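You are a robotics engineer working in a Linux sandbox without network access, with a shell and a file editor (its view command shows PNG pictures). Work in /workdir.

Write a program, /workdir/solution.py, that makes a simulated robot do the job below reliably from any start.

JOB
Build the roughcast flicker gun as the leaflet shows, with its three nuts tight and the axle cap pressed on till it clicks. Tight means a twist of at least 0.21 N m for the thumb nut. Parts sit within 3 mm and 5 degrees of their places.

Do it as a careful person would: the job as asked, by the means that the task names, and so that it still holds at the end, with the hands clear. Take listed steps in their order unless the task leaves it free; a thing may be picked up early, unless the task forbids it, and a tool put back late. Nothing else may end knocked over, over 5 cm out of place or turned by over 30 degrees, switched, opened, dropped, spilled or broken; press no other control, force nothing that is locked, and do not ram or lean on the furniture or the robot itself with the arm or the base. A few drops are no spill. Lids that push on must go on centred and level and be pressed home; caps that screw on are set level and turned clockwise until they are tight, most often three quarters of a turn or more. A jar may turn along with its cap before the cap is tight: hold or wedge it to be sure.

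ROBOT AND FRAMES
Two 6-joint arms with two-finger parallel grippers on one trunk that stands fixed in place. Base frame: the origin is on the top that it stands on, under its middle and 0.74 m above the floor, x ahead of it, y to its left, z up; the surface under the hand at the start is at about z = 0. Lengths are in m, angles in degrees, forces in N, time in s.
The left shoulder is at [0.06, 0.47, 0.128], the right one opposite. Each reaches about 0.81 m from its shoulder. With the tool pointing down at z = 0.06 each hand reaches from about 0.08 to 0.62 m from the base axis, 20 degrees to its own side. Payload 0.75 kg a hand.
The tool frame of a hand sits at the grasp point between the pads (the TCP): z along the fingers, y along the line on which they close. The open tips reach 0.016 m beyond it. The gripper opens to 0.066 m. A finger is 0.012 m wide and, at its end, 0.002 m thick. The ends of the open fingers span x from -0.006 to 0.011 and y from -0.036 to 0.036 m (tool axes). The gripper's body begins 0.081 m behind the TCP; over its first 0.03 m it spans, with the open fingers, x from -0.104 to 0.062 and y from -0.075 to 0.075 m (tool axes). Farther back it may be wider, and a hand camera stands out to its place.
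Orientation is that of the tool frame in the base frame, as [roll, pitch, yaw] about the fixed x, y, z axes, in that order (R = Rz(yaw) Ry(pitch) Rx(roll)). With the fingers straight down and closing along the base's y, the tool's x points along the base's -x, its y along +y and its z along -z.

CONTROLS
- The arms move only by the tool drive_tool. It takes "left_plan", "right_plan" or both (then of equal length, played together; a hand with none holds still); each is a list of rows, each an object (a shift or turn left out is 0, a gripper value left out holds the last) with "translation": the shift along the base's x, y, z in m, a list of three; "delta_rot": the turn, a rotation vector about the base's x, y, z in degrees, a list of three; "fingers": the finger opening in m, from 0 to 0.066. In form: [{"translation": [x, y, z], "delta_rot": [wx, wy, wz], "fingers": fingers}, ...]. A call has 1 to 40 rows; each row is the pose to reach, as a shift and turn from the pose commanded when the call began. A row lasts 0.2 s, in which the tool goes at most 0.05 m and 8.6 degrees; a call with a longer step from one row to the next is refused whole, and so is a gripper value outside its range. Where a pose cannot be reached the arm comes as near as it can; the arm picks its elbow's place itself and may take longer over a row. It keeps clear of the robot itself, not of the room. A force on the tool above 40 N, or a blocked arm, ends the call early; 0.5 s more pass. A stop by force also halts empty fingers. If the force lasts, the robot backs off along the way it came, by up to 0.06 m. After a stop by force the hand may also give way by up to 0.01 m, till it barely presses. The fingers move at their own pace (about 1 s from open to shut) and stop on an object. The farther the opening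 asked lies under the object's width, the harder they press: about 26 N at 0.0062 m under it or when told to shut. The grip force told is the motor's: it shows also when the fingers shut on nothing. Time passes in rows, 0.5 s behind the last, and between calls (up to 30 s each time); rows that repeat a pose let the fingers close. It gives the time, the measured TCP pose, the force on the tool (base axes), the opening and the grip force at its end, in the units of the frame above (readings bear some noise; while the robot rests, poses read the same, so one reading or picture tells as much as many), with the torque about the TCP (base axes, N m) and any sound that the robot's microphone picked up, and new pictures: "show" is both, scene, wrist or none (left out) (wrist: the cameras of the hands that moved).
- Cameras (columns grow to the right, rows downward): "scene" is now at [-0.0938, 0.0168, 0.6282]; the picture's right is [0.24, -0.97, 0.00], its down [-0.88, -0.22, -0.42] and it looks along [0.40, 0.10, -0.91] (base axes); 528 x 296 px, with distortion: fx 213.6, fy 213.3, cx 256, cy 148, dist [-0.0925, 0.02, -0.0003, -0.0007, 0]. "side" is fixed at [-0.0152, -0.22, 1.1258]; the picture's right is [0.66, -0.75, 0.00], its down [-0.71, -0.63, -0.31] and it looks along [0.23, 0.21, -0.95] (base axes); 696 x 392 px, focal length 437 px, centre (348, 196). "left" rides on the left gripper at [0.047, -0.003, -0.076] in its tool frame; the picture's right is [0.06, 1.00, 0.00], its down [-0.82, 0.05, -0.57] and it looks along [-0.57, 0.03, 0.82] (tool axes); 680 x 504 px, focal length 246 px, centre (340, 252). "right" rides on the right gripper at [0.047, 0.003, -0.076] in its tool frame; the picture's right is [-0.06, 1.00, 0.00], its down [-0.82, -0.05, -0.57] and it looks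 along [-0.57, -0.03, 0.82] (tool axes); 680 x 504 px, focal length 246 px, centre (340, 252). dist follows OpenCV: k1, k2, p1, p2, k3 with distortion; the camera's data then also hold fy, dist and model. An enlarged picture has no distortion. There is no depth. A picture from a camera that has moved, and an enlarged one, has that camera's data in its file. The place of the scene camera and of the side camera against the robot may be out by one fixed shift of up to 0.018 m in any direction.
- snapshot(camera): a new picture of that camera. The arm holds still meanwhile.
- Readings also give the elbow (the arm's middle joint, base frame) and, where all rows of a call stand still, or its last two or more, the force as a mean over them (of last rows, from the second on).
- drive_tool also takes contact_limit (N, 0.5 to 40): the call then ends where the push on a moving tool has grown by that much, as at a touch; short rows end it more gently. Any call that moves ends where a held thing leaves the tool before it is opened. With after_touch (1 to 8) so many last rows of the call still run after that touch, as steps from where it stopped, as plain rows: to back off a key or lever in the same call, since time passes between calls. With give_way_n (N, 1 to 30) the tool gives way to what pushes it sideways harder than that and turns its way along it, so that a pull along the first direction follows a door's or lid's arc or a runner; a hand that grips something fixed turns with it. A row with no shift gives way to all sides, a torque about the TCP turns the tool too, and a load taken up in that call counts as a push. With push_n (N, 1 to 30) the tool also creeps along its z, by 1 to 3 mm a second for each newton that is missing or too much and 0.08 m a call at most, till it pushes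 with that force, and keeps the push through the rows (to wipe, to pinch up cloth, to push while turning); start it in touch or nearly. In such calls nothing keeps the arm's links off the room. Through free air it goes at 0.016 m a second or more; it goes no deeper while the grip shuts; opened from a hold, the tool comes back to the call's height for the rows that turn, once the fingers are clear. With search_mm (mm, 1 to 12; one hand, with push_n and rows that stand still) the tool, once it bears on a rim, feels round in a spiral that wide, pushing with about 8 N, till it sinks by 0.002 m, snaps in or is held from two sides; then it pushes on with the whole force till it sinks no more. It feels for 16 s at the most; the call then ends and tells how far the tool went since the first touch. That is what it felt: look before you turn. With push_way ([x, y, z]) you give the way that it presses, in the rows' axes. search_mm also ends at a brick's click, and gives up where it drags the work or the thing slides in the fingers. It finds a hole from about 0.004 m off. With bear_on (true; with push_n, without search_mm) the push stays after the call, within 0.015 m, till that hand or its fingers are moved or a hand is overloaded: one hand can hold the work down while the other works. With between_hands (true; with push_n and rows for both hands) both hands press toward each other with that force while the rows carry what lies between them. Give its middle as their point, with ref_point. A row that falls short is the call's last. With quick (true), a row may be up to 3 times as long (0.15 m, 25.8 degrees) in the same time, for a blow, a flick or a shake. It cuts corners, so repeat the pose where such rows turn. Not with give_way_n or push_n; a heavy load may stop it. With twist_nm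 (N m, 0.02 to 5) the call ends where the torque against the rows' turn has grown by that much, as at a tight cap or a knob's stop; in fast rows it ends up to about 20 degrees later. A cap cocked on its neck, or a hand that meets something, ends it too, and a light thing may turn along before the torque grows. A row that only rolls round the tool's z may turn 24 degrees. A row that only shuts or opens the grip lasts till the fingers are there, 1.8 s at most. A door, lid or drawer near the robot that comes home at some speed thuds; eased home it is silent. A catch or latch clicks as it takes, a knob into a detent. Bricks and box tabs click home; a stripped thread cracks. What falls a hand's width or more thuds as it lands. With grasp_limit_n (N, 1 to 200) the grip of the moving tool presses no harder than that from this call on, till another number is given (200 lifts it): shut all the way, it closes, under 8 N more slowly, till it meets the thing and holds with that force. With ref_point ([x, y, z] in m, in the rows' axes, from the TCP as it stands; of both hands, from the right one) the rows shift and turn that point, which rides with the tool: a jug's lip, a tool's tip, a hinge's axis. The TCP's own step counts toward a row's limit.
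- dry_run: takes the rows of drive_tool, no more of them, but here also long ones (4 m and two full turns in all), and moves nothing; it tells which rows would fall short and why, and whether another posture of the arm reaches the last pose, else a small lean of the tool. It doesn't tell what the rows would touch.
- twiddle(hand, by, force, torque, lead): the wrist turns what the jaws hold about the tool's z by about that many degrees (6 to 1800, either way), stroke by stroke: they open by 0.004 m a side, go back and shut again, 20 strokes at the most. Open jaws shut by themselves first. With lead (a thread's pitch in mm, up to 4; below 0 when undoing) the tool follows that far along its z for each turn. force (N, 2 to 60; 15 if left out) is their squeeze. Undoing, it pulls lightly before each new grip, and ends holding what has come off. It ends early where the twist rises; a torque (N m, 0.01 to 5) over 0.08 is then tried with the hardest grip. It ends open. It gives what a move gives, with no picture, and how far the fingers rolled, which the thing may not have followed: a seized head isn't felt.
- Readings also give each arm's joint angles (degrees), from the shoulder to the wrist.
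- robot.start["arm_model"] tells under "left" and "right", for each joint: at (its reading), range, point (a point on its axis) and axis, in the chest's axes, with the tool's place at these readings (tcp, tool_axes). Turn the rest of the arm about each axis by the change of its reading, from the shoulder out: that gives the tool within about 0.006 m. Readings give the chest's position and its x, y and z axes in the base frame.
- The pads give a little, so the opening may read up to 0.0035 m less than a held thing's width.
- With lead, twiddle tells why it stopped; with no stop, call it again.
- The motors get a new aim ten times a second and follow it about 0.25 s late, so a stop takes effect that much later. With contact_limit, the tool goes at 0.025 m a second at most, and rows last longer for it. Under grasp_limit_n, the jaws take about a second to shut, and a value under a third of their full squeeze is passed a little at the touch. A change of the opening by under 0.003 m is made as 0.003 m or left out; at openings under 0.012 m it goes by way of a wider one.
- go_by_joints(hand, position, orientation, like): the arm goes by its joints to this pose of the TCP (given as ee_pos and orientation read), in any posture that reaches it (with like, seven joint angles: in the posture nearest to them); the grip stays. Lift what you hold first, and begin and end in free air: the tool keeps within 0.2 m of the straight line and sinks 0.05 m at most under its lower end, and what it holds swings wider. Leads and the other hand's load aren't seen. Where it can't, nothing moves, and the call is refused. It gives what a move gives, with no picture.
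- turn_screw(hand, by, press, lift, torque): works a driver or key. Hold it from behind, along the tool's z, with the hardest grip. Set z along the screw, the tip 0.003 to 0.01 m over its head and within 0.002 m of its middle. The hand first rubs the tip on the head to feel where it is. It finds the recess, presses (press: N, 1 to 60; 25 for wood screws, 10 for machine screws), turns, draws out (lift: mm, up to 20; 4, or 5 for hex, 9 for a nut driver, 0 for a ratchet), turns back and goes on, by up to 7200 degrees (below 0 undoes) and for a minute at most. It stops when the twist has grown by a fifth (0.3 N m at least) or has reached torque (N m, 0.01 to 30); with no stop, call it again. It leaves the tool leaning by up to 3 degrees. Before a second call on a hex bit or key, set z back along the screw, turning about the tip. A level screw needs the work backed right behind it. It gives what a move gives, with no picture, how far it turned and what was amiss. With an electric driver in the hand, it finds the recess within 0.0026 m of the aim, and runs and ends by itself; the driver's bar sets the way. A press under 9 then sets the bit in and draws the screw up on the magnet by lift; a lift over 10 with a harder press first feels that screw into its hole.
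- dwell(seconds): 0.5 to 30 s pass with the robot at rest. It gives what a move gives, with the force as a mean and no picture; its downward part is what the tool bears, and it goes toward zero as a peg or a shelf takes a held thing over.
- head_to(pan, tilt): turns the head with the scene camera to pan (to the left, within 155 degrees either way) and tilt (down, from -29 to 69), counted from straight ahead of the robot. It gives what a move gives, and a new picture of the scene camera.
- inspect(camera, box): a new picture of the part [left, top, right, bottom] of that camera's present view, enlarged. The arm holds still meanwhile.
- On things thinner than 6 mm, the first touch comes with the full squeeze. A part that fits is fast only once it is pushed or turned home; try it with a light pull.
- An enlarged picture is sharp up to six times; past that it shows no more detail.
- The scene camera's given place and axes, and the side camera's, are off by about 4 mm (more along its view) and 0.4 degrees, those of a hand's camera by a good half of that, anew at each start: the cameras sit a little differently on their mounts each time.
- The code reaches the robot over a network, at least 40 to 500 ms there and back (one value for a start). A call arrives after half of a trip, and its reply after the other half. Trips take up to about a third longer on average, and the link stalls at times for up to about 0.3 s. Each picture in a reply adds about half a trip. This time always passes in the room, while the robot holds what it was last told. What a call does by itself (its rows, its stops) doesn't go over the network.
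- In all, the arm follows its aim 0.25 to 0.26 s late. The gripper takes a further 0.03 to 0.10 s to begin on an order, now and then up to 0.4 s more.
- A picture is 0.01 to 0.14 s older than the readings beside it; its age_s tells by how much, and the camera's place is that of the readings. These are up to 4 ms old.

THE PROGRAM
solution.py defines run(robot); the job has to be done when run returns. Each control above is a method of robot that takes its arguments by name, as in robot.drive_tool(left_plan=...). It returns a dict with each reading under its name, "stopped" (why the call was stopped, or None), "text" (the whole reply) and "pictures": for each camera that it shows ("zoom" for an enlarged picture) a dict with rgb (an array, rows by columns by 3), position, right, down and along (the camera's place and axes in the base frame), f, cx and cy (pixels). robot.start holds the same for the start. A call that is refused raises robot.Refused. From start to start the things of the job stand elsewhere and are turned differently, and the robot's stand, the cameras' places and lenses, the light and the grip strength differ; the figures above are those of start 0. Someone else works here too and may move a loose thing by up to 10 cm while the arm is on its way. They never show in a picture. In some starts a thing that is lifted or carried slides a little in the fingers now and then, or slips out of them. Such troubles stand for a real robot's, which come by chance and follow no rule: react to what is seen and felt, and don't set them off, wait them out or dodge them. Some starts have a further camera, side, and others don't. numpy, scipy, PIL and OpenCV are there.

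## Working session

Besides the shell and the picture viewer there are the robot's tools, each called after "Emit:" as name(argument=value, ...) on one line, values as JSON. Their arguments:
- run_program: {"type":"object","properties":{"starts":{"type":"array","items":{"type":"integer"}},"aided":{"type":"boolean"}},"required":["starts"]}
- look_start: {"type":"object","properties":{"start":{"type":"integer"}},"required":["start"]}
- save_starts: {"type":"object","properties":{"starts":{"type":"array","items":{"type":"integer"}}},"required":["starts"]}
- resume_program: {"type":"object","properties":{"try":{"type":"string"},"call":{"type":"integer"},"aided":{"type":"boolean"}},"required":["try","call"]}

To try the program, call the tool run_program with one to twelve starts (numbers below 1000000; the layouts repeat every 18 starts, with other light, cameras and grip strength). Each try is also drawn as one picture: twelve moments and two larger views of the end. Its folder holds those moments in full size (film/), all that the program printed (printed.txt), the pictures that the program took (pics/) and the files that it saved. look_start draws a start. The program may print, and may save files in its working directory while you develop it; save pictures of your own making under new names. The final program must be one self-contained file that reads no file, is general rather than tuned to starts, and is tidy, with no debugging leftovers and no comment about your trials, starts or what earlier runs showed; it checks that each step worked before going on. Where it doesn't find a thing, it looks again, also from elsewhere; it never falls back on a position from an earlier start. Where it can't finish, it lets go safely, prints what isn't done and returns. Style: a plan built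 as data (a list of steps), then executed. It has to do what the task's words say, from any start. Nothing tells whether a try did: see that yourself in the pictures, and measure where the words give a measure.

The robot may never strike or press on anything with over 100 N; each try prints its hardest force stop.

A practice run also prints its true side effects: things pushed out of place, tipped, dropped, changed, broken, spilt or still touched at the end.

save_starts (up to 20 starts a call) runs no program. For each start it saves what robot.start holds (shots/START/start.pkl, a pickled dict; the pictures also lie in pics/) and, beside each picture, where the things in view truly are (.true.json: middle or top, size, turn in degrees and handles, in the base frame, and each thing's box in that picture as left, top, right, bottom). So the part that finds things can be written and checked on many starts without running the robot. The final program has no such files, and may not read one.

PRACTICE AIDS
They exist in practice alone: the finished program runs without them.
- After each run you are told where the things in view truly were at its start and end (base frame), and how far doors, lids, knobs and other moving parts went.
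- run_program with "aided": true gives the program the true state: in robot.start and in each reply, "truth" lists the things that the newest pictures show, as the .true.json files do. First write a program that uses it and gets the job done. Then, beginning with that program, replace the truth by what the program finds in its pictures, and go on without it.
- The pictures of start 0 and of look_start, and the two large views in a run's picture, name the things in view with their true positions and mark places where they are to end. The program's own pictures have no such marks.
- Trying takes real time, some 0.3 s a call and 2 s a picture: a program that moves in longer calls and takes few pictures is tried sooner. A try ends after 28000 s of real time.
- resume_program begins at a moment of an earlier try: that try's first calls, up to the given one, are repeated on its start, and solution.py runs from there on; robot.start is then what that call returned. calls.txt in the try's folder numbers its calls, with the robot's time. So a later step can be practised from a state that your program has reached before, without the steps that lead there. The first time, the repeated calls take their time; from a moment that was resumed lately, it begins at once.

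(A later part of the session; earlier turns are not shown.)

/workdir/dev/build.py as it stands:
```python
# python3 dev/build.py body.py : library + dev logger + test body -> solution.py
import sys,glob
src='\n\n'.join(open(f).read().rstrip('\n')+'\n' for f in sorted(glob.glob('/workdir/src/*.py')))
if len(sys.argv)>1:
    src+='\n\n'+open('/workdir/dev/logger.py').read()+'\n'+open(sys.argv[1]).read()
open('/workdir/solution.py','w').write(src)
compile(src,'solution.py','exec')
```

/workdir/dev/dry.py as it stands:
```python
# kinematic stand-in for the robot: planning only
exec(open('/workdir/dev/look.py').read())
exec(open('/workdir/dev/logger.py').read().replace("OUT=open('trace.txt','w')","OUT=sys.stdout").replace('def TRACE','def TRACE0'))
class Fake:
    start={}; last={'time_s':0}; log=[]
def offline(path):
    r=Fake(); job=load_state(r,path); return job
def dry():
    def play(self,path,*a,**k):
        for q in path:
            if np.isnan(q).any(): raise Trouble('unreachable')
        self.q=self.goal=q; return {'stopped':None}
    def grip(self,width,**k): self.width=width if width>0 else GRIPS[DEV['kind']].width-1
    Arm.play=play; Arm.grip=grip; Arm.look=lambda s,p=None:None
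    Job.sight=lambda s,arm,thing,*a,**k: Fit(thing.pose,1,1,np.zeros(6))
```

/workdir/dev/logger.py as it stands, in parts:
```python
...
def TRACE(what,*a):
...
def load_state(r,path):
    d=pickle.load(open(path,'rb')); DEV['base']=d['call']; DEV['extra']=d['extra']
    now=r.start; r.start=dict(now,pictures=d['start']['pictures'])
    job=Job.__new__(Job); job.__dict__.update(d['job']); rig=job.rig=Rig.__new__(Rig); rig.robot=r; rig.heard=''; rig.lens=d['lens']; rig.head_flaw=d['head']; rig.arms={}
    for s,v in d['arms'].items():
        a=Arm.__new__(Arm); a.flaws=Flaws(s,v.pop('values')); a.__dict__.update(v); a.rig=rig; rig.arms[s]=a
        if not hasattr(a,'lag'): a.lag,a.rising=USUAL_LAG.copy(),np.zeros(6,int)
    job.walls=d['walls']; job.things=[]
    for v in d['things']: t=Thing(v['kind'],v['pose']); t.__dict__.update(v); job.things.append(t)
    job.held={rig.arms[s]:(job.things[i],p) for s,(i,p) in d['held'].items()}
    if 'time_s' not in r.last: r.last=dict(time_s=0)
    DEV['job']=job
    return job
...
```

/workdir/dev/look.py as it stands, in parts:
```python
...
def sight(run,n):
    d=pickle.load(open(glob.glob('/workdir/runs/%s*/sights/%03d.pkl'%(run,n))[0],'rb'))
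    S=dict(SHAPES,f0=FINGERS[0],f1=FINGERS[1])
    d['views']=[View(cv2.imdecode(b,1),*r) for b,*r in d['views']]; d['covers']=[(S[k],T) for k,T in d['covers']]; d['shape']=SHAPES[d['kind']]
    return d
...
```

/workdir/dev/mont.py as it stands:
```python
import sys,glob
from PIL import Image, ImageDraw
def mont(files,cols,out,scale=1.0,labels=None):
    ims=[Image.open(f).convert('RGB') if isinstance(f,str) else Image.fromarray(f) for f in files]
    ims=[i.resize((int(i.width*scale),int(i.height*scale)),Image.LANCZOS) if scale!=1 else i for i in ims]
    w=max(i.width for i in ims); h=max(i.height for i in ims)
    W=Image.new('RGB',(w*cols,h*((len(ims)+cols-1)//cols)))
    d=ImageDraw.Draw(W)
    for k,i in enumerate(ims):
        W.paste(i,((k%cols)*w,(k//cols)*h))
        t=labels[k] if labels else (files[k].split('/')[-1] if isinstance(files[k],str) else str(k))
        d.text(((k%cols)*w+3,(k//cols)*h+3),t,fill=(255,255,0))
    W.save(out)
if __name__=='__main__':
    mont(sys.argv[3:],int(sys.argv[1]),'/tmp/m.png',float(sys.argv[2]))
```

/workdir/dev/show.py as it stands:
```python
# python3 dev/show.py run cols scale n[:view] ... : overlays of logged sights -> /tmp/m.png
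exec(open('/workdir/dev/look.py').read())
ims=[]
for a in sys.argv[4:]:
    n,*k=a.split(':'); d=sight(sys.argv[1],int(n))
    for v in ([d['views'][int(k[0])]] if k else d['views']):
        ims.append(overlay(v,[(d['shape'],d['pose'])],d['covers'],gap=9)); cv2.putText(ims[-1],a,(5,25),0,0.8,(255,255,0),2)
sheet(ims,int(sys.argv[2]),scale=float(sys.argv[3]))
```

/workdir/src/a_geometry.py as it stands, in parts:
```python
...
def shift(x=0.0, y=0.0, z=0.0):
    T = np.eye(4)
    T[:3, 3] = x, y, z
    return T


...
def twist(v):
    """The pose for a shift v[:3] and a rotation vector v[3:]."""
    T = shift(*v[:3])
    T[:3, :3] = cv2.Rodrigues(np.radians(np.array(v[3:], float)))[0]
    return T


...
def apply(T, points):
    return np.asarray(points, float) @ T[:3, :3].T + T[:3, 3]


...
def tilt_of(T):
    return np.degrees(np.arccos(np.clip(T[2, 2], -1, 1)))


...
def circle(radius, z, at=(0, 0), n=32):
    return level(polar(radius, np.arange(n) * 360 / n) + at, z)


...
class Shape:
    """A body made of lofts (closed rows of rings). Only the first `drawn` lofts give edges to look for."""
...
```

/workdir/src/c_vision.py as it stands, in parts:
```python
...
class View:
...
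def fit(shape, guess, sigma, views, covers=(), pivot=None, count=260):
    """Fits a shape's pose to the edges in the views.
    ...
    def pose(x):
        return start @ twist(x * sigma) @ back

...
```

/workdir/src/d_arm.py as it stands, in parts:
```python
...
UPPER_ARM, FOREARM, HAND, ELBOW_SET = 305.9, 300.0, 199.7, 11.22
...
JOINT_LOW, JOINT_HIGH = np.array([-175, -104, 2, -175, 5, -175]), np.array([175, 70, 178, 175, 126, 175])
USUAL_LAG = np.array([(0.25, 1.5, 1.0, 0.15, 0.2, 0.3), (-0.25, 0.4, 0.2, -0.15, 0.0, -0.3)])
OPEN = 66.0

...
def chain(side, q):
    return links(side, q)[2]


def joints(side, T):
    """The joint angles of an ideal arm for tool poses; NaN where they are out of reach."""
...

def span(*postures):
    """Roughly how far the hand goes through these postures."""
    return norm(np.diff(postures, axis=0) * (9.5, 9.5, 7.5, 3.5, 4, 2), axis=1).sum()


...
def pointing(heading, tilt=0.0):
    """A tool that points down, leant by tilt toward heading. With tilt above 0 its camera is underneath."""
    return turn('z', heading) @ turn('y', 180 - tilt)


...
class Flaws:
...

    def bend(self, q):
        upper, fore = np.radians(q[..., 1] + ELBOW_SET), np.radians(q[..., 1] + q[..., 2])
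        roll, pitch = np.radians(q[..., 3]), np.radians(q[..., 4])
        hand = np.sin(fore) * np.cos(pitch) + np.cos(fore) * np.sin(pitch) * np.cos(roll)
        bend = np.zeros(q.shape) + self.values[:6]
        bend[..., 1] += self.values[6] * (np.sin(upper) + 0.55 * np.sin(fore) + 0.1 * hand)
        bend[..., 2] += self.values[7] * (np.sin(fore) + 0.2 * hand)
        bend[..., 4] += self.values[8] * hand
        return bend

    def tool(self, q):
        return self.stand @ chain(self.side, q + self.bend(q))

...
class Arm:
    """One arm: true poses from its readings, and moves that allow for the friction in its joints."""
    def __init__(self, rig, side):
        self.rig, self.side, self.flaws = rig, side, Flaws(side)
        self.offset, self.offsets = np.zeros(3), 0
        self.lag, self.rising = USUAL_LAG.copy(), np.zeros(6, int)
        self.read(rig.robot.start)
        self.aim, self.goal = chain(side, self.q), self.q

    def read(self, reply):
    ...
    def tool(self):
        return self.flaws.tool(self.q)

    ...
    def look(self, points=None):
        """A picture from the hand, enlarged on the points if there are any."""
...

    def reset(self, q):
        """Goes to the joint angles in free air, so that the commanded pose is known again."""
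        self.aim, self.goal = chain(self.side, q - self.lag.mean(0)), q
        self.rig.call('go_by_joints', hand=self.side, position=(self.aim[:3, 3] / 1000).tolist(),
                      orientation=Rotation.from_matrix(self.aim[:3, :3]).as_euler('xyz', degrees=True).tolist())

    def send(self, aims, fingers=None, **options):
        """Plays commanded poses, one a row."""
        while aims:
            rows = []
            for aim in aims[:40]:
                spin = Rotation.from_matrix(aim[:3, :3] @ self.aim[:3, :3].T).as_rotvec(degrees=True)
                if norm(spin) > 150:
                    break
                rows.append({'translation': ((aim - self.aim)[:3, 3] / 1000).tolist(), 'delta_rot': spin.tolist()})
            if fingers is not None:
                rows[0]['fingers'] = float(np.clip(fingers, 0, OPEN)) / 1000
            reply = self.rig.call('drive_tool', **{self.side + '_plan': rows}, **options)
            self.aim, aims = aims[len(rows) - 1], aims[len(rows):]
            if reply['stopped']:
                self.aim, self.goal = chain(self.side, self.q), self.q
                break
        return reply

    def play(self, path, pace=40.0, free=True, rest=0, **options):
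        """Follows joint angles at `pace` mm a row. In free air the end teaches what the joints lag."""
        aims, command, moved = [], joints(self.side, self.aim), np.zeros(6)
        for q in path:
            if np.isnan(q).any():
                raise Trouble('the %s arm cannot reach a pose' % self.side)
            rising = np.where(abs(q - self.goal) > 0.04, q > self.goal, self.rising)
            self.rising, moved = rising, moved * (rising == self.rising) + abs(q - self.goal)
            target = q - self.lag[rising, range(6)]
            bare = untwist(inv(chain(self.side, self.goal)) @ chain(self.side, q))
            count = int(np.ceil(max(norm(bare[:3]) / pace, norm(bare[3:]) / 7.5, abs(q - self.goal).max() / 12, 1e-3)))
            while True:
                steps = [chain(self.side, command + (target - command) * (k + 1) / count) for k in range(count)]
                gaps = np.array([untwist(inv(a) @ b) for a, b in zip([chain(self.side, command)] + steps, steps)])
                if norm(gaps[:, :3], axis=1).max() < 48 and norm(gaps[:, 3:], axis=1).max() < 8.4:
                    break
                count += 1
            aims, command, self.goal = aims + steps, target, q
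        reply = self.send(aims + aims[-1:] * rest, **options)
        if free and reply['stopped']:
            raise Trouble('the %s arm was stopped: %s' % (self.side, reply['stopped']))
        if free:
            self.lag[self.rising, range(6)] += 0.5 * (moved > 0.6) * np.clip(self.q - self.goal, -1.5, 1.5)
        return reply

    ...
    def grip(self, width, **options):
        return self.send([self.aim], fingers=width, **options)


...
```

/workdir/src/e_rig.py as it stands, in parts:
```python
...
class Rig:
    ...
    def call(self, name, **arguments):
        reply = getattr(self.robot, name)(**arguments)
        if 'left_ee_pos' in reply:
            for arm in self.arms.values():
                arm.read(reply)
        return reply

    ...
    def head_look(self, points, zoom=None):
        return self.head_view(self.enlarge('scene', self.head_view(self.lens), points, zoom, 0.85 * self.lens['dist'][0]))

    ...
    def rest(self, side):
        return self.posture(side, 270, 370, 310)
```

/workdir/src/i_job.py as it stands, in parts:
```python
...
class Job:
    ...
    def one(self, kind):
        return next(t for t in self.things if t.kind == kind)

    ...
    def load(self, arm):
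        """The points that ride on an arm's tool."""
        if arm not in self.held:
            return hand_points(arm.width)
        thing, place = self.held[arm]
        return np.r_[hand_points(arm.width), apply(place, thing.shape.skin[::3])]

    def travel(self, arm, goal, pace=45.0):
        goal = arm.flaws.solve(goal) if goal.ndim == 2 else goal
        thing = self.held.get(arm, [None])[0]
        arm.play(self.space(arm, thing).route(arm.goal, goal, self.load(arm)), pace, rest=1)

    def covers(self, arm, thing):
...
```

```bash
cd /workdir; cat > /tmp/lag.py <<'E'
exec(open('/workdir/dev/dry.py').read())
def rows(state,run):
    job=offline(state); _,log=pickle.load(open(run+'/log.pkl','rb')); out=[]
    aim={s:a.aim.copy() for s,a in job.rig.arms.items()}; hist={s:[joints(s,aim[s])] for s in aim}
    for i,(n,tag,kw,rp,dt) in enumerate(log):
        if n!='drive_tool': continue
        for s,a in job.rig.arms.items():
            if s+'_plan' not in kw: continue
            a.read(rp); cs=[]
            for row in kw[s+'_plan']:
                T=twist(np.r_[0,0,0,row['delta_rot']])@aim[s]; T[:3,3]=aim[s][:3,3]+np.array(row['translation'])*1000; cs.append(joints(s,T))
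            aim[s]=T; hist[s]+=cs
            H=np.array(hist[s][-60:]); 
            # play operator state
            st=np.zeros(6)
            for d in np.diff(H,axis=0): st=np.clip(st+d,-0.35,0.35)
            if rp['stopped']: aim[s]=chain(s,a.q); hist[s].append(a.q.copy())
            elif np.ptp(H[-len(cs)-1:],axis=0).max()>0.01: out.append((s,i,a.q.copy(),cs[-1],st/0.35,a.width,rp[s+'_finger_force'],a.force.copy(),H[-1]-H[-2],H[-2]-H[-3]))
    return out
D=rows('runs/010_start5/state_s1.pkl','runs/016_start5')+rows('runs/016_start5/state_s11.pkl','runs/018_start5')
pickle.dump(D,open('/tmp/lag.pkl','wb'))
for s,i,q,c,st,w,ff,F,v,v2 in D[:400]:
    if s=='left': print(s[0],i,'q',q[1:3].round(0),'lag',(q-c).round(2),'dir',st.round(0).astype(int),'v',(v+v2)[1:3].round(1),'ff %.0f'%ff,F)
E
python3 /tmp/lag.py | cut -c1-170 | head -75
```

```text
l 0 q [-23.  96.] lag [-0.49  0.76  0.05  0.14  0.07 -0.17] dir [ 1 -1  1  1  1  1] v [-2.9  2.3] ff 0 [ 0.8 -2.9  2.8]
l 25 q [-17. 139.] lag [ 0.5   0.18  0.02 -0.18  0.16  0.67] dir [-1  1  1  1 -1 -1] v [0.3 2.2] ff 0 [ 0.7 -1.1  1.9]
l 28 q [-13. 142.] lag [-0.12 -0.    0.21 -0.11  0.04  0.52] dir [ 1  1  1  1 -1 -1] v [2.6 1.9] ff 0 [-0.9 -0.6  3.2]
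l 29 q [-10. 144.] lag [-0.25  0.08  0.2  -0.23 -0.07  0.2 ] dir [ 1  1  1  1 -1 -1] v [1.  0.5] ff 0 [-0.7 -0.6  2.2]
l 31 q [-18. 139.] lag [-0.1   0.65  0.97  0.1  -0.01 -0.09] dir [ 1 -1 -1 -1  1  1] v [-1.3 -1.1] ff 34 [-0.5  0.4 -3.6]
l 34 q [34. 42.] lag [-0.13  0.5   1.11  0.07  0.04 -0.49] dir [ 1  1 -1 -1  1  1] v [ 2.  -3.7] ff 33 [-6.   8.4 -5.3]
l 38 q [29. 54.] lag [-0.15  2.4  -0.37  0.15  0.52 -0.24] dir [ 1 -1  1 -1 -1  1] v [-6.7 13.4] ff 33 [ 4.2 -9.   2.9]
l 39 q [28. 59.] lag [-0.16  1.94  0.48 -0.03  0.03 -0.31] dir [ 1 -1  1  1 -1  1] v [-1.5  1.8] ff 33 [ 5.2 -8.2  1.9]
l 40 q [28. 61.] lag [-0.19  2.12  0.14  0.12  0.33 -0.3 ] dir [ 1 -1  1  1 -1  1] v [-0.1  1.5] ff 33 [ 5.8 -7.   1.7]
l 41 q [29. 74.] lag [-0.15  0.15  0.17  0.02  0.26 -0.41] dir [ 1  1  1  1 -1  1] v [0.5 1.1] ff 34 [-1.1  0.6  9.5]
l 43 q [28. 56.] lag [-0.23  0.56  0.87  0.06  0.05 -0.07] dir [ 1  1 -1  1  1  0] v [ 0.3 -3.1] ff 0 [-5.   6.8 -3.4]
l 46 q [-23.  96.] lag [-0.11  0.74  0.3  -0.01 -0.21  0.05] dir [ 1 -1  1  1  1  1] v [-2.9  2.4] ff 0 [ 2.7 -1.7  2.3]
l 72 q [49. 45.] lag [-0.    0.77  0.75  0.34  0.41 -0.41] dir [-1  1 -1 -1 -1  1] v [ 3.  -1.3] ff 0 [-3.6  9.2 -0.5]
l 75 q [51. 46.] lag [-0.29  0.69  0.02 -0.07  0.65 -0.15] dir [ 0  1  1 -1 -1  1] v [1.5 0.6] ff 0 [-0.4  0.5  0.5]
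l 76 q [53. 46.] lag [-0.2   0.87  0.56 -0.06  0.58 -0.08] dir [ 0  1 -1 -1 -1  1] v [ 0.6 -0.8] ff 0 [-3.7  9.8  0.3]
l 78 q [53. 39.] lag [-0.13  2.74  0.78 -0.24  0.24  0.63] dir [ 0 -1 -1  1  1 -1] v [-0.1 -1.7] ff 33 [-0.8 -2.1 -4.2]
l 81 q [23. 62.] lag [-0.28  2.04  0.22  0.35  0.33 -0.25] dir [ 1 -1  1 -1 -1  1] v [-2.1  2.9] ff 33 [ 5.  -7.6  2.8]
l 85 q [19. 70.] lag [-0.37  1.9   0.27  0.42  0.22 -0.35] dir [ 1 -1  1 -1 -1  1] v [-3.8  8.1] ff 33 [ 4.8 -7.9  0.8]
l 86 q [19. 73.] lag [-0.32  0.47  0.35  0.2   0.3  -0.36] dir [ 1  1  1  1 -1  1] v [0.1 1.4] ff 33 [ 1.  -0.4  1.5]
l 87 q [20. 75.] lag [-0.35  0.44  0.28  0.29  0.28 -0.32] dir [ 1  1  1  0 -1  1] v [0.1 1.2] ff 33 [-0.5 -1.6  1. ]
l 88 q [23. 86.] lag [-0.12  0.51 -0.16  0.08  0.89 -0.17] dir [ 1  1  1 -1 -1  1] v [0.6 1. ] ff 33 [-1.3  1.   4.5]
l 90 q [20. 70.] lag [-0.32  2.07  0.47  0.23  0.42  0.35] dir [ 1 -1 -1  1  1 -1] v [-0.1 -2.5] ff 0 [ 0.  -0.6 -1.5]
l 93 q [-23.  96.] lag [-0.46  0.76 -0.08  0.1   0.34  0.17] dir [ 1 -1  1  1  1 -1] v [-3.   1.8] ff 0 [ 3.7 -2.4  3.4]
l 176 q [-29. 139.] lag [ 0.46  0.61  0.11 -0.2   0.26  0.66] dir [-1 -1  1  1 -1 -1] v [-0.6  3.9] ff 0 [ 2.7 -0.7  1. ]
l 179 q [-25. 142.] lag [-0.13 -0.08  0.11 -0.3   0.52  0.52] dir [ 1  1  1  1 -1 -1] v [2.5 1.9] ff 0 [-0.9 -0.5  3.1]
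l 180 q [-22. 144.] lag [-0.13 -0.08  0.21 -0.12  0.22  0.43] dir [ 1  1  1  1 -1 -1] v [1.  0.5] ff 0 [ 0.5 -0.5  2. ]
l 182 q [-28. 137.] lag [0.12 0.55 1.03 0.02 0.05 0.11] dir [ 1 -1 -1 -1  1  1] v [-0.8 -1.5] ff 33 [ 0.  -0.2 -2.7]
l 185 q [18. 66.] lag [ 0.25  0.25  1.4   0.04  0.04 -0.05] dir [-1  1 -1 -1  1  1] v [ 2.4 -3.8] ff 33 [-5.1  5.3 -3.1]
l 189 q [14. 75.] lag [ 0.35  1.62  0.51 -0.1   0.09  0.37] dir [-1 -1  1  1 -1 -1] v [-5.4 10.1] ff 33 [ 5.3 -5.4  1.9]
l 190 q [13. 76.] lag [-0.38  0.23  0.52  0.03  0.09 -0.43] dir [ 1  1  1  1 -1  1] v [-0.1  1.6] ff 33 [0.4 0.  2.4]
l 191 q [13. 78.] lag [-0.35  0.32  0.36  0.03  0.18 -0.44] dir [ 1  1  1  1 -1  1] v [0.  1.3] ff 33 [ 0.3 -0.7  1.7]
l 192 q [18. 95.] lag [-0.29  0.3   0.12 -0.1   0.36 -0.21] dir [ 1  1  1  1 -1 -1] v [0.7 0.9] ff 33 [-0.5 -0.3  6.5]
l 194 q [14. 80.] lag [-0.22  1.7   0.79 -0.08  0.3   0.19] dir [ 1 -1 -1 -1  1  1] v [-0.2 -2.5] ff 0 [ 0.2 -0.3 -2.9]
l 198 q [-28. 131.] lag [-0.3   0.89  0.09 -0.04  0.33  0.07] dir [ 1 -1  1  0 -1  1] v [-2.3  2.9] ff 0 [ 3.  -1.4  1.7]
l 201 q [-24. 135.] lag [-0.33 -0.06  0.26  0.17  0.38  0.08] dir [ 1  1  1  0 -1  1] v [2.3 1.9] ff 0 [0.  0.3 2. ]
l 202 q [-22. 136.] lag [ 0.04  0.08  0.15 -0.18  0.39  0.56] dir [ 1  1  1  1 -1 -1] v [0.9 0.5] ff 0 [-0.2  1.   1.9]
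l 204 q [-26. 129.] lag [ 0.02  0.81  1.18 -0.1   0.09  0.02] dir [ 1 -1 -1 -1  1  1] v [-0.5 -1.6] ff 34 [ 0.  -0.1 -4.2]
l 207 q [26. 50.] lag [ 0.    0.3   1.64  0.34 -0.37 -0.49] dir [-1  1 -1 -1  1  1] v [ 2.  -3.2] ff 33 [-6.   7.6 -5.2]
l 211 q [28. 48.] lag [ 0.23  0.85  0.59 -0.13  0.77  0.35] dir [-1  1 -1  1 -1 -1] v [ 1.8 -1. ] ff 33 [-2.8  4.9 -3.2]
l 212 q [27. 57.] lag [-0.25  1.6   0.41 -0.14  0.43 -0.45] dir [ 1 -1  1  1 -1  1] v [-0.8  2. ] ff 33 [ 4.  -8.   4.7]
l 213 q [27. 60.] lag [-0.22  1.81  0.9   0.08 -0.05 -0.02] dir [ 1 -1  1  0 -1  1] v [-0.2  1.6] ff 33 [ 5.9 -8.8  1. ]
l 214 q [27. 75.] lag [-0.15  0.42  0.6  -0.07  0.17 -0.05] dir [ 1  1  1 -1 -1  1] v [0.4 1.3] ff 33 [-1.6 -1.1  1.9]
l 216 q [26. 64.] lag [-0.27  1.93  1.07  0.07  0.27  0.25] dir [ 1 -1 -1  1  1 -1] v [-0.1 -2.6] ff 0 [ 0.8 -0.1 -2.6]
l 219 q [-23.  96.] lag [-0.21  0.76  0.14  0.06 -0.15  0.49] dir [ 1 -1  1  1  1 -1] v [-2.8  1.9] ff 0 [ 2.7 -1.6  2.2]
l 243 q [ 11. 108.] lag [ 0.12  0.63 -0.04  0.21  0.34 -0.14] dir [-1  1  1 -1 -1  1] v [3.  1.1] ff 0 [0.1 0.3 1.9]
l 246 q [ 14. 109.] lag [-0.34  0.52 -0.06  0.05  0.25  0.19] dir [ 1  1  1 -1 -1  1] v [2.1 1. ] ff 0 [-0.1 -0.1  3. ]
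l 247 q [ 16. 110.] lag [-0.28  0.49 -0.03  0.1   0.05  0.09] dir [ 1  1  1 -1 -1  1] v [0.7 0.2] ff 0 [ 0.5 -1.1  1.7]
l 249 q [ 12. 107.] lag [-0.1   2.27  0.87 -0.16  0.29  0.44] dir [ 1 -1 -1 -1  1  1] v [-0.9 -0.9] ff 33 [-0.3 -0.5 -7.4]
l 252 q [31. 48.] lag [ 0.15  1.11  0.91 -0.27  0.43  0.73] dir [-1  1 -1  1  1 -1] v [ 1.6 -2.8] ff 33 [-4.6  7.2 -6.6]
l 258 q [31. 52.] lag [ 0.23  2.83  0.33 -0.47  0.32  0.69] dir [-1 -1  1  1 -1 -1] v [-1.8  4.4] ff 33 [  6.4 -10.   -1.6]
l 259 q [30. 55.] lag [-0.14  2.85  0.05 -0.26  0.47  0.78] dir [ 1 -1  1  1 -1 -1] v [-1.7  1.9] ff 33 [ 5.3 -9.9 -1.5]
l 260 q [30. 58.] lag [-0.1   2.94 -0.01 -0.3   0.61  0.63] dir [ 1 -1  1  1 -1 -1] v [-0.1  1.5] ff 33 [  5.9 -10.   -0.6]
l 261 q [30. 60.] lag [-0.11  2.95 -0.02 -0.29  0.62  0.59] dir [ 1 -1  1  1 -1 -1] v [-0.   1.6] ff 33 [ 6.1 -9.2 -3.4]
l 262 q [30. 63.] lag [-0.1   2.77  0.2  -0.25  0.36  0.55] dir [ 1 -1  1  1 -1 -1] v [0.  1.3] ff 33 [ 6.  -9.2 -2.7]
l 265 q [29. 51.] lag [-0.09 -0.29  0.09  0.01 -0.09 -0.15] dir [ 1  1 -1  1  1  1] v [ 0.4 -3. ] ff 0 [-5.3  6.2 -4.4]
l 1 q [ -3. 122.] lag [ 1.15 -0.91 -0.5  -0.54  1.55  0.44] dir [-1 -1  1 -1 -1  1] v [-1.8  4.2] ff 0 [ 1.9 -4.9 -0.6]
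l 4 q [  1. 125.] lag [ 0.68 -2.03 -0.14 -0.9   1.28  0.71] dir [ 1  1  1  0 -1  1] v [2.1 1.5] ff 0 [-0.9 -0.7  2.1]
l 5 q [  4. 127.] lag [ 0.74 -2.26  0.12 -0.97  1.17  0.8 ] dir [ 1  1  1  0 -1  1] v [0.8 0.4] ff 0 [-0.6 -0.7  1.8]
l 7 q [ -3. 122.] lag [ 0.7  -0.56  0.15 -0.43  1.32  0.71] dir [ 1 -1 -1  0  1  1] v [-1.1 -0.9] ff 34 [-0.4 -0.3 -3.6]
l 10 q [38. 40.] lag [ 0.21  0.8  -2.01 -0.47  1.35 -0.08] dir [ 1  1 -1 -1  1  1] v [ 2.1 -3.8] ff 33 [-8.4  6.9 -4.1]
```

```bash
cd /workdir; cat > /tmp/lag2.py <<'E'
exec(open('/tmp/lag.py').read().split("D=rows")[0])
D=rows('runs/010_start5/state_s1.pkl','runs/016_start5')
D=[d for d in D if not(d[0]=='left' and d[1]>257) and not(d[0]=='right' and (d[1]>238 or 130<d[1]<160))]
for side in ('left','right'):
  E=[d for d in D if d[0]==side]
  q=np.array([d[2] for d in E]); lag=q-np.array([d[3] for d in E]); st=np.array([d[4] for d in E]); v=np.array([d[8]+d[9] for d in E]); F=np.array([d[7] for d in E])
  up,fo=np.radians(q[:,1]+ELBOW_SET),np.radians(q[:,1]+q[:,2]); ro,pi=np.radians(q[:,3]),np.radians(q[:,4])
  hand=np.sin(fo)*np.cos(pi)+np.cos(fo)*np.sin(pi)*np.cos(ro)
  t2=np.sin(up)+0.55*np.sin(fo)+0.1*hand; t3=np.sin(fo)+0.2*hand
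  for j,t in enumerate((t2,t2,t3,hand,hand,hand)):
    out=[]
    for s in (-1,1):
        m=(st[:,j]*s>0.9)
        A=np.c_[np.ones(m.sum()),t[m]]; x=least_squares(lambda x:A@x-lag[m,j],[0,0],loss='soft_l1',f_scale=0.15).x; res=A@x-lag[m,j]
        out.append('dir%+d n%d %.2f + %.2f t  mad %.2f sd %.2f (const sd %.2f)'%(s,m.sum(),*x,np.median(abs(res)),res.std(),lag[m,j].std()))
    print(side,j,' | '.join(out))
  if side=='right':
    for k in np.argsort(t2): print('%.2f'%t2[k],int(st[k,1]),'%.2f'%lag[k,1],end=' ; ')
    print()
    for k in np.argsort(t3): print('%.2f'%t3[k],int(st[k,2]),'%.2f'%lag[k,2],end=' ; ')
E
python3 /tmp/lag2.py
```

```text
left 0 dir-1 n9 0.59 + -0.38 t  mad 0.06 sd 0.09 (const sd 0.17) | dir+1 n31 -0.15 + -0.08 t  mad 0.09 sd 0.13 (const sd 0.14)
left 1 dir-1 n22 0.25 + 1.51 t  mad 0.11 sd 0.22 (const sd 0.68) | dir+1 n25 -0.21 + 0.64 t  mad 0.09 sd 0.19 (const sd 0.31)
left 2 dir-1 n16 1.22 + -0.31 t  mad 0.17 sd 0.30 (const sd 0.30) | dir+1 n33 -0.81 + 1.01 t  mad 0.11 sd 0.22 (const sd 0.24)
left 3 dir-1 n14 0.12 + -0.17 t  mad 0.13 sd 0.18 (const sd 0.18) | dir+1 n20 -0.06 + 0.01 t  mad 0.11 sd 0.14 (const sd 0.14)
left 4 dir-1 n32 0.14 + 0.48 t  mad 0.11 sd 0.20 (const sd 0.22) | dir+1 n17 0.06 + 0.25 t  mad 0.11 sd 0.22 (const sd 0.22)
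left 5 dir-1 n16 0.48 + -0.16 t  mad 0.16 sd 0.23 (const sd 0.23) | dir+1 n26 -0.23 + 0.16 t  mad 0.15 sd 0.19 (const sd 0.19)
right 0 dir-1 n15 0.25 + -0.21 t  mad 0.11 sd 0.17 (const sd 0.19) | dir+1 n35 -0.31 + 0.03 t  mad 0.05 sd 0.10 (const sd 0.10)
right 1 dir-1 n23 0.19 + 1.34 t  mad 0.20 sd 0.45 (const sd 0.71) | dir+1 n32 0.00 + 0.22 t  mad 0.14 sd 0.20 (const sd 0.23)
right 2 dir-1 n20 -2.69 + 4.23 t  mad 0.31 sd 0.40 (const sd 0.55) | dir+1 n36 -0.58 + 0.86 t  mad 0.16 sd 0.39 (const sd 0.42)
right 3 dir-1 n16 0.07 + 0.42 t  mad 0.07 sd 0.15 (const sd 0.19) | dir+1 n25 -0.23 + 0.43 t  mad 0.09 sd 0.24 (const sd 0.28)
right 4 dir-1 n35 0.11 + 0.27 t  mad 0.17 sd 0.28 (const sd 0.28) | dir+1 n21 -0.20 + -0.39 t  mad 0.17 sd 0.27 (const sd 0.29)
right 5 dir-1 n23 0.35 + -0.09 t  mad 0.16 sd 0.26 (const sd 0.26) | dir+1 n26 -0.40 + 0.16 t  mad 0.17 sd 0.25 (const sd 0.25)
0.10 -1 0.07 ; 0.13 -1 0.15 ; 0.15 1 -0.48 ; 0.20 1 -0.30 ; 0.33 -1 0.52 ; 0.33 -1 0.70 ; 0.34 -1 0.66 ; 0.35 -1 0.67 ; 0.37 -1 0.97 ; 0.40 1 0.08 ; 0.44 1 0.20 ; 0.62 1 0.15 ; 0.62 -1 1.17 ; 0.65 1 0.18 ; 0.67 1 0.28 ; 0.77 1 0.28 ; 0.83 1 0.17 ; 0.83 -1 1.83 ; 0.87 1 0.29 ; 1.02 -1 1.58 ; 1.03 1 0.47 ; 1.04 1 0.15 ; 1.05 1 0.43 ; 1.24 1 0.41 ; 1.24 1 0.51 ; 1.24 -1 1.88 ; 1.24 1 0.49 ; 1.24 1 0.21 ; 1.26 -1 2.36 ; 1.26 1 0.35 ; 1.27 1 0.34 ; 1.27 -1 2.51 ; 1.27 1 0.32 ; 1.30 1 0.12 ; 1.31 -1 2.09 ; 1.31 -1 2.28 ; 1.31 -1 0.70 ; 1.31 -1 0.75 ; 1.31 1 0.44 ; 1.31 1 0.07 ; 1.31 -1 2.06 ; 1.31 -1 1.61 ; 1.31 -1 1.82 ; 1.32 1 0.18 ; 1.32 1 0.44 ; 1.32 1 -0.11 ; 1.32 -1 1.75 ; 1.32 1 0.21 ; 1.32 1 0.00 ; 1.32 1 0.47 ; 1.33 1 0.07 ; 1.33 -1 1.92 ; 1.33 -1 1.45 ; 1.33 1 -0.13 ; 1.33 0 0.17 ; 1.34 1 0.14 ; 
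0.68 1 -0.05 ; 0.72 1 -0.07 ; 0.75 1 0.01 ; 0.75 1 0.23 ; 0.76 1 -0.10 ; 0.78 1 -0.02 ; 0.79 1 0.36 ; 0.81 -1 0.98 ; 0.81 1 0.22 ; 0.82 -1 0.71 ; 0.82 -1 0.85 ; 0.84 1 0.30 ; 0.89 1 0.31 ; 0.90 -1 0.95 ; 0.93 1 0.37 ; 0.93 -1 1.21 ; 0.95 1 -0.06 ; 0.95 1 0.22 ; 0.96 1 0.17 ; 0.97 -1 1.10 ; 0.99 -1 1.31 ; 1.01 1 0.22 ; 1.02 -1 2.63 ; 1.02 1 0.15 ; 1.03 1 1.84 ; 1.03 -1 2.18 ; 1.03 -1 2.09 ; 1.03 -1 1.15 ; 1.04 -1 2.02 ; 1.04 -1 1.56 ; 1.04 -1 2.01 ; 1.04 -1 2.30 ; 1.04 -1 1.21 ; 1.04 1 0.57 ; 1.04 1 0.57 ; 1.05 1 0.48 ; 1.05 1 0.57 ; 1.05 -1 1.46 ; 1.05 1 0.30 ; 1.05 1 0.20 ; 1.05 1 0.03 ; 1.06 1 -0.02 ; 1.06 1 0.21 ; 1.06 -1 2.37 ; 1.06 1 0.00 ; 1.06 1 0.04 ; 1.06 1 0.94 ; 1.06 1 -0.11 ; 1.07 1 1.51 ; 1.08 -1 1.55 ; 1.08 1 0.39 ; 1.08 -1 1.86 ; 1.08 1 0.04 ; 1.08 1 0.29 ; 1.10 1 0.44 ; 1.10 1 0.93 ; 
```

```bash
cd /workdir; python3 - <<'E'
s=open('src/d_arm.py').read()
s=s.replace("USUAL_LAG = np.array([(0.25, 1.5, 1.0, 0.15, 0.2, 0.3), (-0.25, 0.4, 0.2, -0.15, 0.0, -0.3)])\n",
"FRICTION = np.array([(0.27, 0.22, 0.1, 0.13, 0.15, 0.38), (-0.27, -0.15, -0.5, -0.13, -0.05, -0.33)])\nSAG = np.array([(0, 1.45, 1.0, 0, 0.35, 0), (0, 0.48, 0.75, 0, 0.1, 0)])\n")
s=s.replace('''def span(*postures):''','''def burden(q):
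    """The arm's own weight on each joint, roughly from 0 to 1."""
    upper, fore = np.radians(q[..., 1] + ELBOW_SET), np.radians(q[..., 1] + q[..., 2])
    roll, pitch = np.radians(q[..., 3]), np.radians(q[..., 4])
    hand = np.sin(fore) * np.cos(pitch) + np.cos(fore) * np.sin(pitch) * np.cos(roll)
    none = 0 * hand
    return np.stack([none, np.sin(upper) + 0.55 * np.sin(fore) + 0.1 * hand, np.sin(fore) + 0.2 * hand, none, hand, none], -1)


def span(*postures):''')
a=s.index("    def bend(self, q):"); b=s.index("    def tool(self, q):")
s=s[:a]+'''    def bend(self, q):
        return self.values[:6] + burden(q) * (0, *self.values[6:8], 0, self.values[8], 0)

'''+s[b:]
s=s.replace("self.lag, self.rising = USUAL_LAG.copy(), np.zeros(6, int)","self.friction, self.rising, self.lost = FRICTION.copy(), np.zeros(6, int), True")
a=s.index("    def reset(self, q):"); b=s.index("    def send(self")
s=s[:a]+'''    def lag(self, q):
        """How far each joint ends from its command when it comes falling, and when it comes rising."""
        return self.friction + SAG * burden(q)

    def regain(self):
        """After a stop the commanded pose is not known: this sets it anew. The hand has to be in free air."""
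        if self.lost:
            command = self.q - self.lag(self.q).mean(0)
            self.aim, self.goal, self.lost = chain(self.side, command), self.q, False
            self.rig.call('go_by_joints', hand=self.side, position=(self.aim[:3, 3] / 1000).tolist(),
                          orientation=Rotation.from_matrix(self.aim[:3, :3]).as_euler('xyz', degrees=True).tolist(),
                          like=np.insert(command, 2, 0).tolist())

    def halted(self):
        self.aim, self.goal, self.lost = chain(self.side, self.q - self.lag(self.q).mean(0)), self.q, True

'''+s[b:]
s=s.replace("                self.aim, self.goal = chain(self.side, self.q), self.q\n                break","                self.halted()\n                break")
s=s.replace("target = q - self.lag[rising, range(6)]","target = q - self.lag(q)[rising, range(6)]")
s=s.replace("        if free:\n            self.lag[self.rising, range(6)] += 0.5 * (moved > 0.6) * np.clip(self.q - self.goal, -1.5, 1.5)",
"        if free and not self.lost:\n            self.friction[self.rising, range(6)] += 0.4 * (moved > 0.6) * np.clip(self.q - self.goal, -1, 1)")
open('src/d_arm.py','w').write(s)
s=open('src/i_job.py').read()
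s=s.replace("        thing = self.held.get(arm, [None])[0]\n","        thing = self.held.get(arm, [None])[0]\n        arm.regain()\n")
open('src/i_job.py','w').write(s)
s=open('dev/logger.py').read()
s=s.replace("        if not hasattr(a,'lag'): a.lag,a.rising=USUAL_LAG.copy(),np.zeros(6,int)\n","        if 'lag' in a.__dict__: del a.lag; a.friction,a.lost=FRICTION.copy(),True\n")
open('dev/logger.py','w').write(s)
s=open('dev/dry.py').read()
s=s.replace("Arm.play=play;","Arm.play=play; Arm.regain=lambda s:None;")
open('dev/dry.py','w').write(s)
E
python3 dev/build.py /tmp/body.py
```

```text
(no output)
```

Emit:
resume_program(try="016_start5", call=383, aided=true)

```text
start 5: the program ran to its end; ended at 712 s after 32 calls; force stops 0; side effects: none; picture: runs/019_start5/film.png
truly, at the start (base frame, m): flicker gun frame middle [0.357, 0.043, 0.085], turned -85.0 degrees; square shaft middle [0.315, 0.46, 0.092], turned -90.0 degrees; spring comb wheel middle [0.226, 0.229, 0.009], turned -88.0 degrees; nylon spacer middle [0.342, -0.471, 0.006], turned -41.0 degrees; spring comb wheel middle [0.097, 0.266, 0.009], turned -1.0 degrees; nylon spacer middle [0.08, -0.261, 0.006], turned -97.0 degrees; spring comb wheel middle [0.238, -0.145, 0.009], turned -99.0 degrees; nylon spacer middle [0.424, -0.358, 0.006], turned 70.0 degrees; spring comb wheel middle [0.264, -0.286, 0.009], turned -91.0 degrees; flicker bar middle [0.38, 0.46, 0.07], turned -90.0 degrees; wooden carrying handle middle [0.301, 0.353, 0.056], turned -158.0 degrees; curved hood middle [0.412, -0.161, 0.056], turned -89.0 degrees; upper side plate middle [0.428, 0.277, 0.013], turned -90.0 degrees; crank middle [0.498, 0.023, 0.025], turned -88.0 degrees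; thumb nut middle [0.137, 0.169, 0.007], turned -35.0 degrees; thumb nut middle [0.194, 0.05, 0.007], turned -61.0 degrees
truly, at the end (base frame, m): flicker gun frame middle [0.357, 0.043, 0.085], turned -85.0 degrees; square shaft middle [0.354, 0.038, 0.082], turned 177.0 degrees; spring comb wheel middle [0.354, 0.038, 0.016], turned -93.0 degrees; spring comb wheel middle [0.354, 0.038, 0.046], turned -93.0 degrees; nylon spacer middle [0.354, 0.037, 0.031], turned -31.0 degrees; flicker bar middle [0.372, -0.02, 0.06], turned -161.0 degrees; wooden carrying handle middle [0.422, 0.128, 0.06], turned -174.0 degrees; curved hood middle [0.354, 0.028, 0.06], turned -85.0 degrees; upper side plate middle [0.358, 0.043, 0.13], turned -85.0 degrees; crank middle [0.498, 0.023, 0.025], turned -88.0 degrees; thumb nut middle [0.37, 0.215, 0.007], turned -64.0 degrees; thumb nut middle [0.194, 0.05, 0.007], turned -61.0 degrees; thumb nut middle [0.096, -0.002, 0.007], turned -148.0 degrees; axle cap middle [0.103, -0.154, 0.008], turned 118.0 degrees; flicker gun leaflet middle [0.626, -0.005, 0.133], turned -90.0 degrees; long plaster leaf middle [0.305, -0.56, 0.01], turned 0.0 degrees
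wall 50 cpu 6 calls 32
```

```bash
cd /workdir; cat runs/019_start5/trace.txt | cut -c1-420 | grep -v '^right_\|^chest\|^head\|elbow'
```

```text
383 646s == (left (0 0 4.60 330) (0 0 4.60 45) 0 0.00 0.00 0.00 0.00)
388 654s sight#1 nut <138.2 169.8 0.2 y-35.0 t0.2> d [ 0.5  1.4  0.2  0.  -0.2  0. ] sc 0.62 seen 1.02 sp [0.08 0.05 0.18]
390 657s at grip [-0.26  0.42 -0.64  0.17 -0.02  0.41]
391 658s shut 24.90 [ 0.09  1.36  0.17 -0.03 -0.13  0.2 ]
394 660s sight#2 nut <141.2 166.5 47.3 y-35.1 t2.3> d [ 3.6 -0.5 -2.2 -0.9 -2.1 -0. ] sc 0.41 seen 0.95 sp [0.11 0.06 0.2 ]
394 660s in hand 24.90 [ 3.4  -0.43 -2.32 -0.93 -2.07 -0.  ]
397 669s sight#3 nut <424.1 109.2 160.9 y-10.3 t1.0> d [ 0.5 -0.  -0.3 -0.3 -0.9  0. ] sc 0.47 seen 0.95 sp [0.09 0.06 0.18]
397 669s in hand 24.90 [ 0.37 -0.06 -0.3  -0.32 -0.86 -0.  ]
398 669s sight#4 frame <357.5 34.5 0.9 y-85.2 t1.7> d [ 3.9  1.4  0.7  0.5 -1.6 -0.1] sc 0.79 seen 0.19 sp [0.05 0.12 0.4 ]
399 672s above [ 0.95  0.44  9.72 -0.08 -0.05  0.1 ] [ 6.1 -7.6  0.5] 24.90 [-43.    29.82  58.31  -0.46  93.39   1.57] None
399 672s STATE nut_above 399
400 673s z3 [ 0.68  0.55  3.63 -0.14 -0.14  0.12] [ 6.3 -6.3  0.6] 24.90 [-43.01  29.66  59.73  -0.46  92.02   1.57] time_s: 672.9
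401 674s z-1 [ 0.25  0.81 -0.07 -0.08 -0.05  0.13] [ 6.7 -6.4  1.2] 24.90 [-43.02  29.66  60.45  -0.46  91.4    1.57] time_s: 673.8
402 675s z-4 [ 0.38  0.91 -0.96 -0.19 -0.22  0.14] [ 5.8 -5.8  2.4] 24.90 [-43.    29.49  60.9   -0.46  90.92   1.59] time_s: 674.7
403 676s z-7 [ 0.53  0.86 -1.05 -0.33 -0.61  0.14] [ 5.2 -4.2  5.5] 24.90 [-43.04  29.14  61.49  -0.38  90.28   1.56] time_s: 675.6
404 676s z-10 [ 0.71  0.74 -1.15 -0.44 -0.77  0.14] [ 4.1 -4.8  5.8] 24.90 [-43.04  29.01  61.73  -0.38  89.97   1.56] time_s: 676.5
406 676s sight#5 nut <425.0 129.6 135.2 y-10.0 t2.7> d [ 0.2  0.1  0.1  0.4 -0.5 -0. ] sc 0.45 seen 0.96 sp [0.09 0.06 0.18]
406 676s STATE nut_on 406
407 705s tw [ 1.45  5.44 -0.09  1.01 -1.25 22.39] [-3.3  4.2 -1.9] 0.00 [-42.88  28.88  61.75   0.06  90.35 -20.58] None
time_s: 704.8
left_ee_pos: [0.4219, 0.1337, 0.1588]
left_orientation: [179.6, -0.9, 157.7]
left_contact_force: [-3.3, 4.2, -1.9]
left_mean force: [-4.42, 3.92, -2.03]
left_ft_torque: [-0.06, -0.02, 0.0]
left_width: 0.0
left_finger_force: 5.8
left_joint angles: [43.0, 29.1, 0.0, 61.5, -0.1, 90.5, 20.6]
heard: thud
fingers rolled: 150.0
strokes: 2
stopped: the grip shut on nothing
409 705s sight#6 nut <427.6 134.7 136.4 y12.2 t2.3> d [ 1.7  0.6  0.2  0.  -0.4 -0. ] sc 0.17 seen 0.35 sp [0.2  0.16 0.65]
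410 708s tw [ 1.59  5.26  0.2   1.01 -1.25 22.38] [-3.7  3.7 -1.7] 0.00 [-42.89  28.93  61.61   0.06  90.44 -20.59] None
time_s: 707.8
left_ee_pos: [0.422, 0.1335, 0.1591]
left_orientation: [179.6, -0.9, 157.7]
left_contact_force: [-3.7, 3.7, -1.7]
left_mean force: [-3.34, 3.21, -1.7]
left_ft_torque: [-0.08, -0.05, -0.02]
left_width: 0.0
left_finger_force: 5.6
left_joint angles: [43.0, 29.1, 0.0, 61.4, -0.1, 90.6, 20.6]
fingers rolled: 0.0
strokes: 0
stopped: the jaws are shut, and hold nothing
412 708s sight#7 nut <427.2 133.9 137.8 y12.2 t3.1> d [ 0.9  0.1  1.3 -0.3 -1.  -0. ] sc 0.21 seen 0.42 sp [0.1  0.11 0.27]
413 711s tw [ 1.75  5.17  0.3   0.97 -1.34 22.38] [-2.9  2.4 -1.9] 0.00 [-42.9   28.89  61.66   0.09  90.34 -20.6 ] None
time_s: 710.9
left_ee_pos: [0.4221, 0.1334, 0.1592]
left_orientation: [179.6, -0.8, 157.7]
left_contact_force: [-2.9, 2.4, -1.9]
left_mean force: [-2.85, 2.83, -1.13]
left_ft_torque: [-0.05, -0.06, -0.01]
left_width: 0.0
left_finger_force: 5.4
left_joint angles: [43.0, 29.1, 0.0, 61.3, -0.1, 90.6, 20.6]
fingers rolled: 0.0
strokes: 0
stopped: the jaws are shut, and hold nothing
415 711s sight#8 nut <427.8 133.7 136.2 y12.2 t2.3> d [ 1.4 -0.1 -0.6  0.2 -0.4 -0. ] sc 0.20 seen 0.38 sp [0.14 0.12 0.41]
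```

```bash
cd /workdir; python3 dev/show.py 019 3 0.7 1:1 2:1 3:0 4:1 5:1 5:0
```

```text
(no output)
```

View /tmp/m.png

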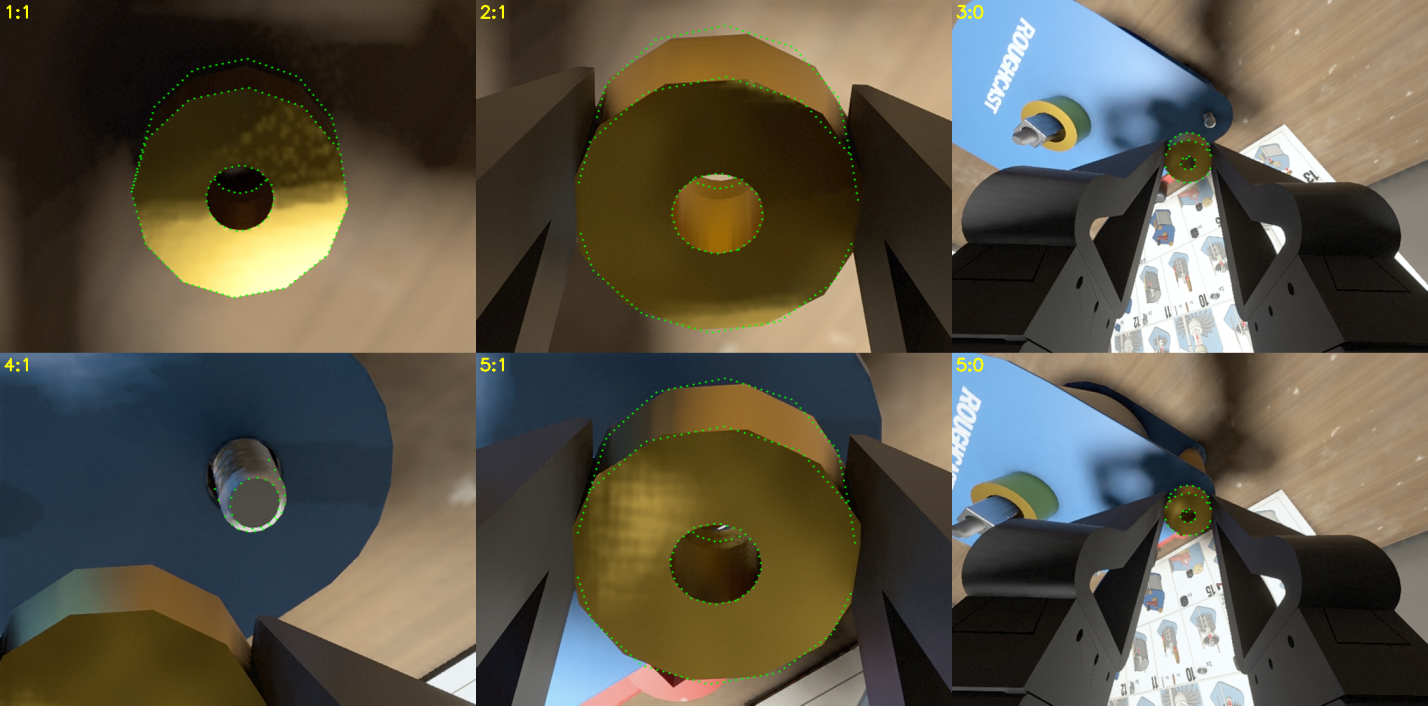

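```bash
cd /workdir; python3 - <<'E'
import json,glob
seen=set()
for f in glob.glob('shots/*/pics/*.true.json'):
    d=json.load(open(f))
    for t in (d if isinstance(d,list) else d.get('things',d)):
        if any(k in t['name'] for k in ('nut','cap','crank')) and (t['name'],str(t.get('size'))) not in seen:
            seen.add((t['name'],str(t.get('size')))); print(t)
E
cat > /tmp/t.py <<'E'
exec(open('/workdir/dev/look.py').read())
for r,h,ri in [(14,14,4.45),(13.5,14,4.3),(13.5,13,4.3),(13.5,12,4.3),(14,12,4.45),(14,13,4.45),(13,12,4.15),(13,13,4.15),(13,14,4.15)]:
    sh=Shape([[circle(a,z,n=12) for a,z in ((ri,0),(r,0),(r,h),(ri,h))]]); o=[]
    for n in (1,2,5):
        d=sight('019',n); f=fit(sh,d['pose']@shift(z=14-h),(1,1,2,1,1,8),d['views'],d['covers']); o.append('%.2f z%.1f t%.1f'%(f.score,f.pose[2,3],tilt_of(f.pose)))
    print(r,h,ri,o)
E
python3 /tmp/t.py
```

```text
{'name': 'crank', 'centre': [0.492, 0.026, 0.025], 'size': [0.091, 0.029, 0.05], 'yaw': -98.0, 'tilt': 0, 'foot_top_z': [0.0, 0.05], 'box': [270, 122, 296, 147]}
{'name': 'thumb nut', 'centre': [0.173, 0.082, 0.007], 'size': [0.028, 0.028, 0.014], 'yaw': -8.0, 'tilt': 0, 'foot_top_z': [0.0, 0.014], 'box': [338, 214, 347, 223]}
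14 14 4.45 ['0.62 z0.3 t0.2', '0.44 z47.6 t2.5', '0.46 z135.2 t2.8']
13.5 14 4.3 ['0.61 z4.7 t0.5', '0.40 z49.4 t3.0', '0.44 z137.7 t3.1']
13.5 13 4.3 ['0.60 z5.6 t0.5', '0.42 z50.7 t2.5', '0.52 z139.0 t2.8']
13.5 12 4.3 ['0.60 z6.3 t1.1', '0.51 z52.3 t2.4', '0.53 z140.5 t2.2']
14 12 4.45 ['0.61 z2.1 t0.3', '0.50 z50.1 t1.8', '0.52 z138.4 t1.6']
14 13 4.45 ['0.61 z1.2 t0.3', '0.45 z48.6 t2.5', '0.49 z136.8 t2.4']
13 12 4.15 ['0.38 z7.7 t0.9', '0.50 z55.0 t2.7', '0.36 z141.7 t2.7']
13 13 4.15 ['0.38 z6.4 t1.2', '0.45 z53.2 t3.8', '0.49 z141.5 t3.1']
13 14 4.15 ['0.34 z4.4 t0.8', '0.36 z51.0 t3.0', '0.38 z139.4 t3.1']
```

```bash
cd /workdir; cat > /tmp/body.py <<'E'
def go(r):
    job=load_state(r,'/workdir/runs/016_start5/state_s11.pkl'); arm=job.rig.arms['left']
    nuts=[t for t in job.things if t.kind=='nut']
    def shot(arm,thing,tool):
        job.travel(arm,tool); thing.pose=job.sight(arm,thing,(2,2,0.3,0.1,0.1,8)).pose
    arm.grip(66)
    p=nuts[0].pose[:3,3]
    for h,t,d in ((-75,0,(0,40,60)),(-75,-25,(10,-30,45)),(-75,35,(-20,90,70))):
        try: shot(arm,nuts[0],shift(*(p+d))@pointing(h,t))
        except Trouble as e: TRACE('no',e)
    job.travel(arm,job.rig.rest('left'))
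    arm=job.rig.arms['right']; cap=job.one('cap'); p=cap.pose[:3,3]; arm.grip(66)
    for h,t,d in ((80,0,(0,-20,50)),(80,30,(-10,-70,60)),(80,50,(-15,-110,80))):
        try: shot(arm,cap,shift(*(p+d))@pointing(h,t))
        except Trouble as e: TRACE('no',e)
    for th in (cap,nuts[0],job.one('crank')):
        v=job.rig.head_look(apply(th.pose,th.shape.hull)); TRACE('sight',th,fit(th.shape,th.pose,(2,2,0.1,0.1,0.1,5),[v]),[v],[])
E
python3 dev/build.py /tmp/body.py
```

```text
(no output)
```

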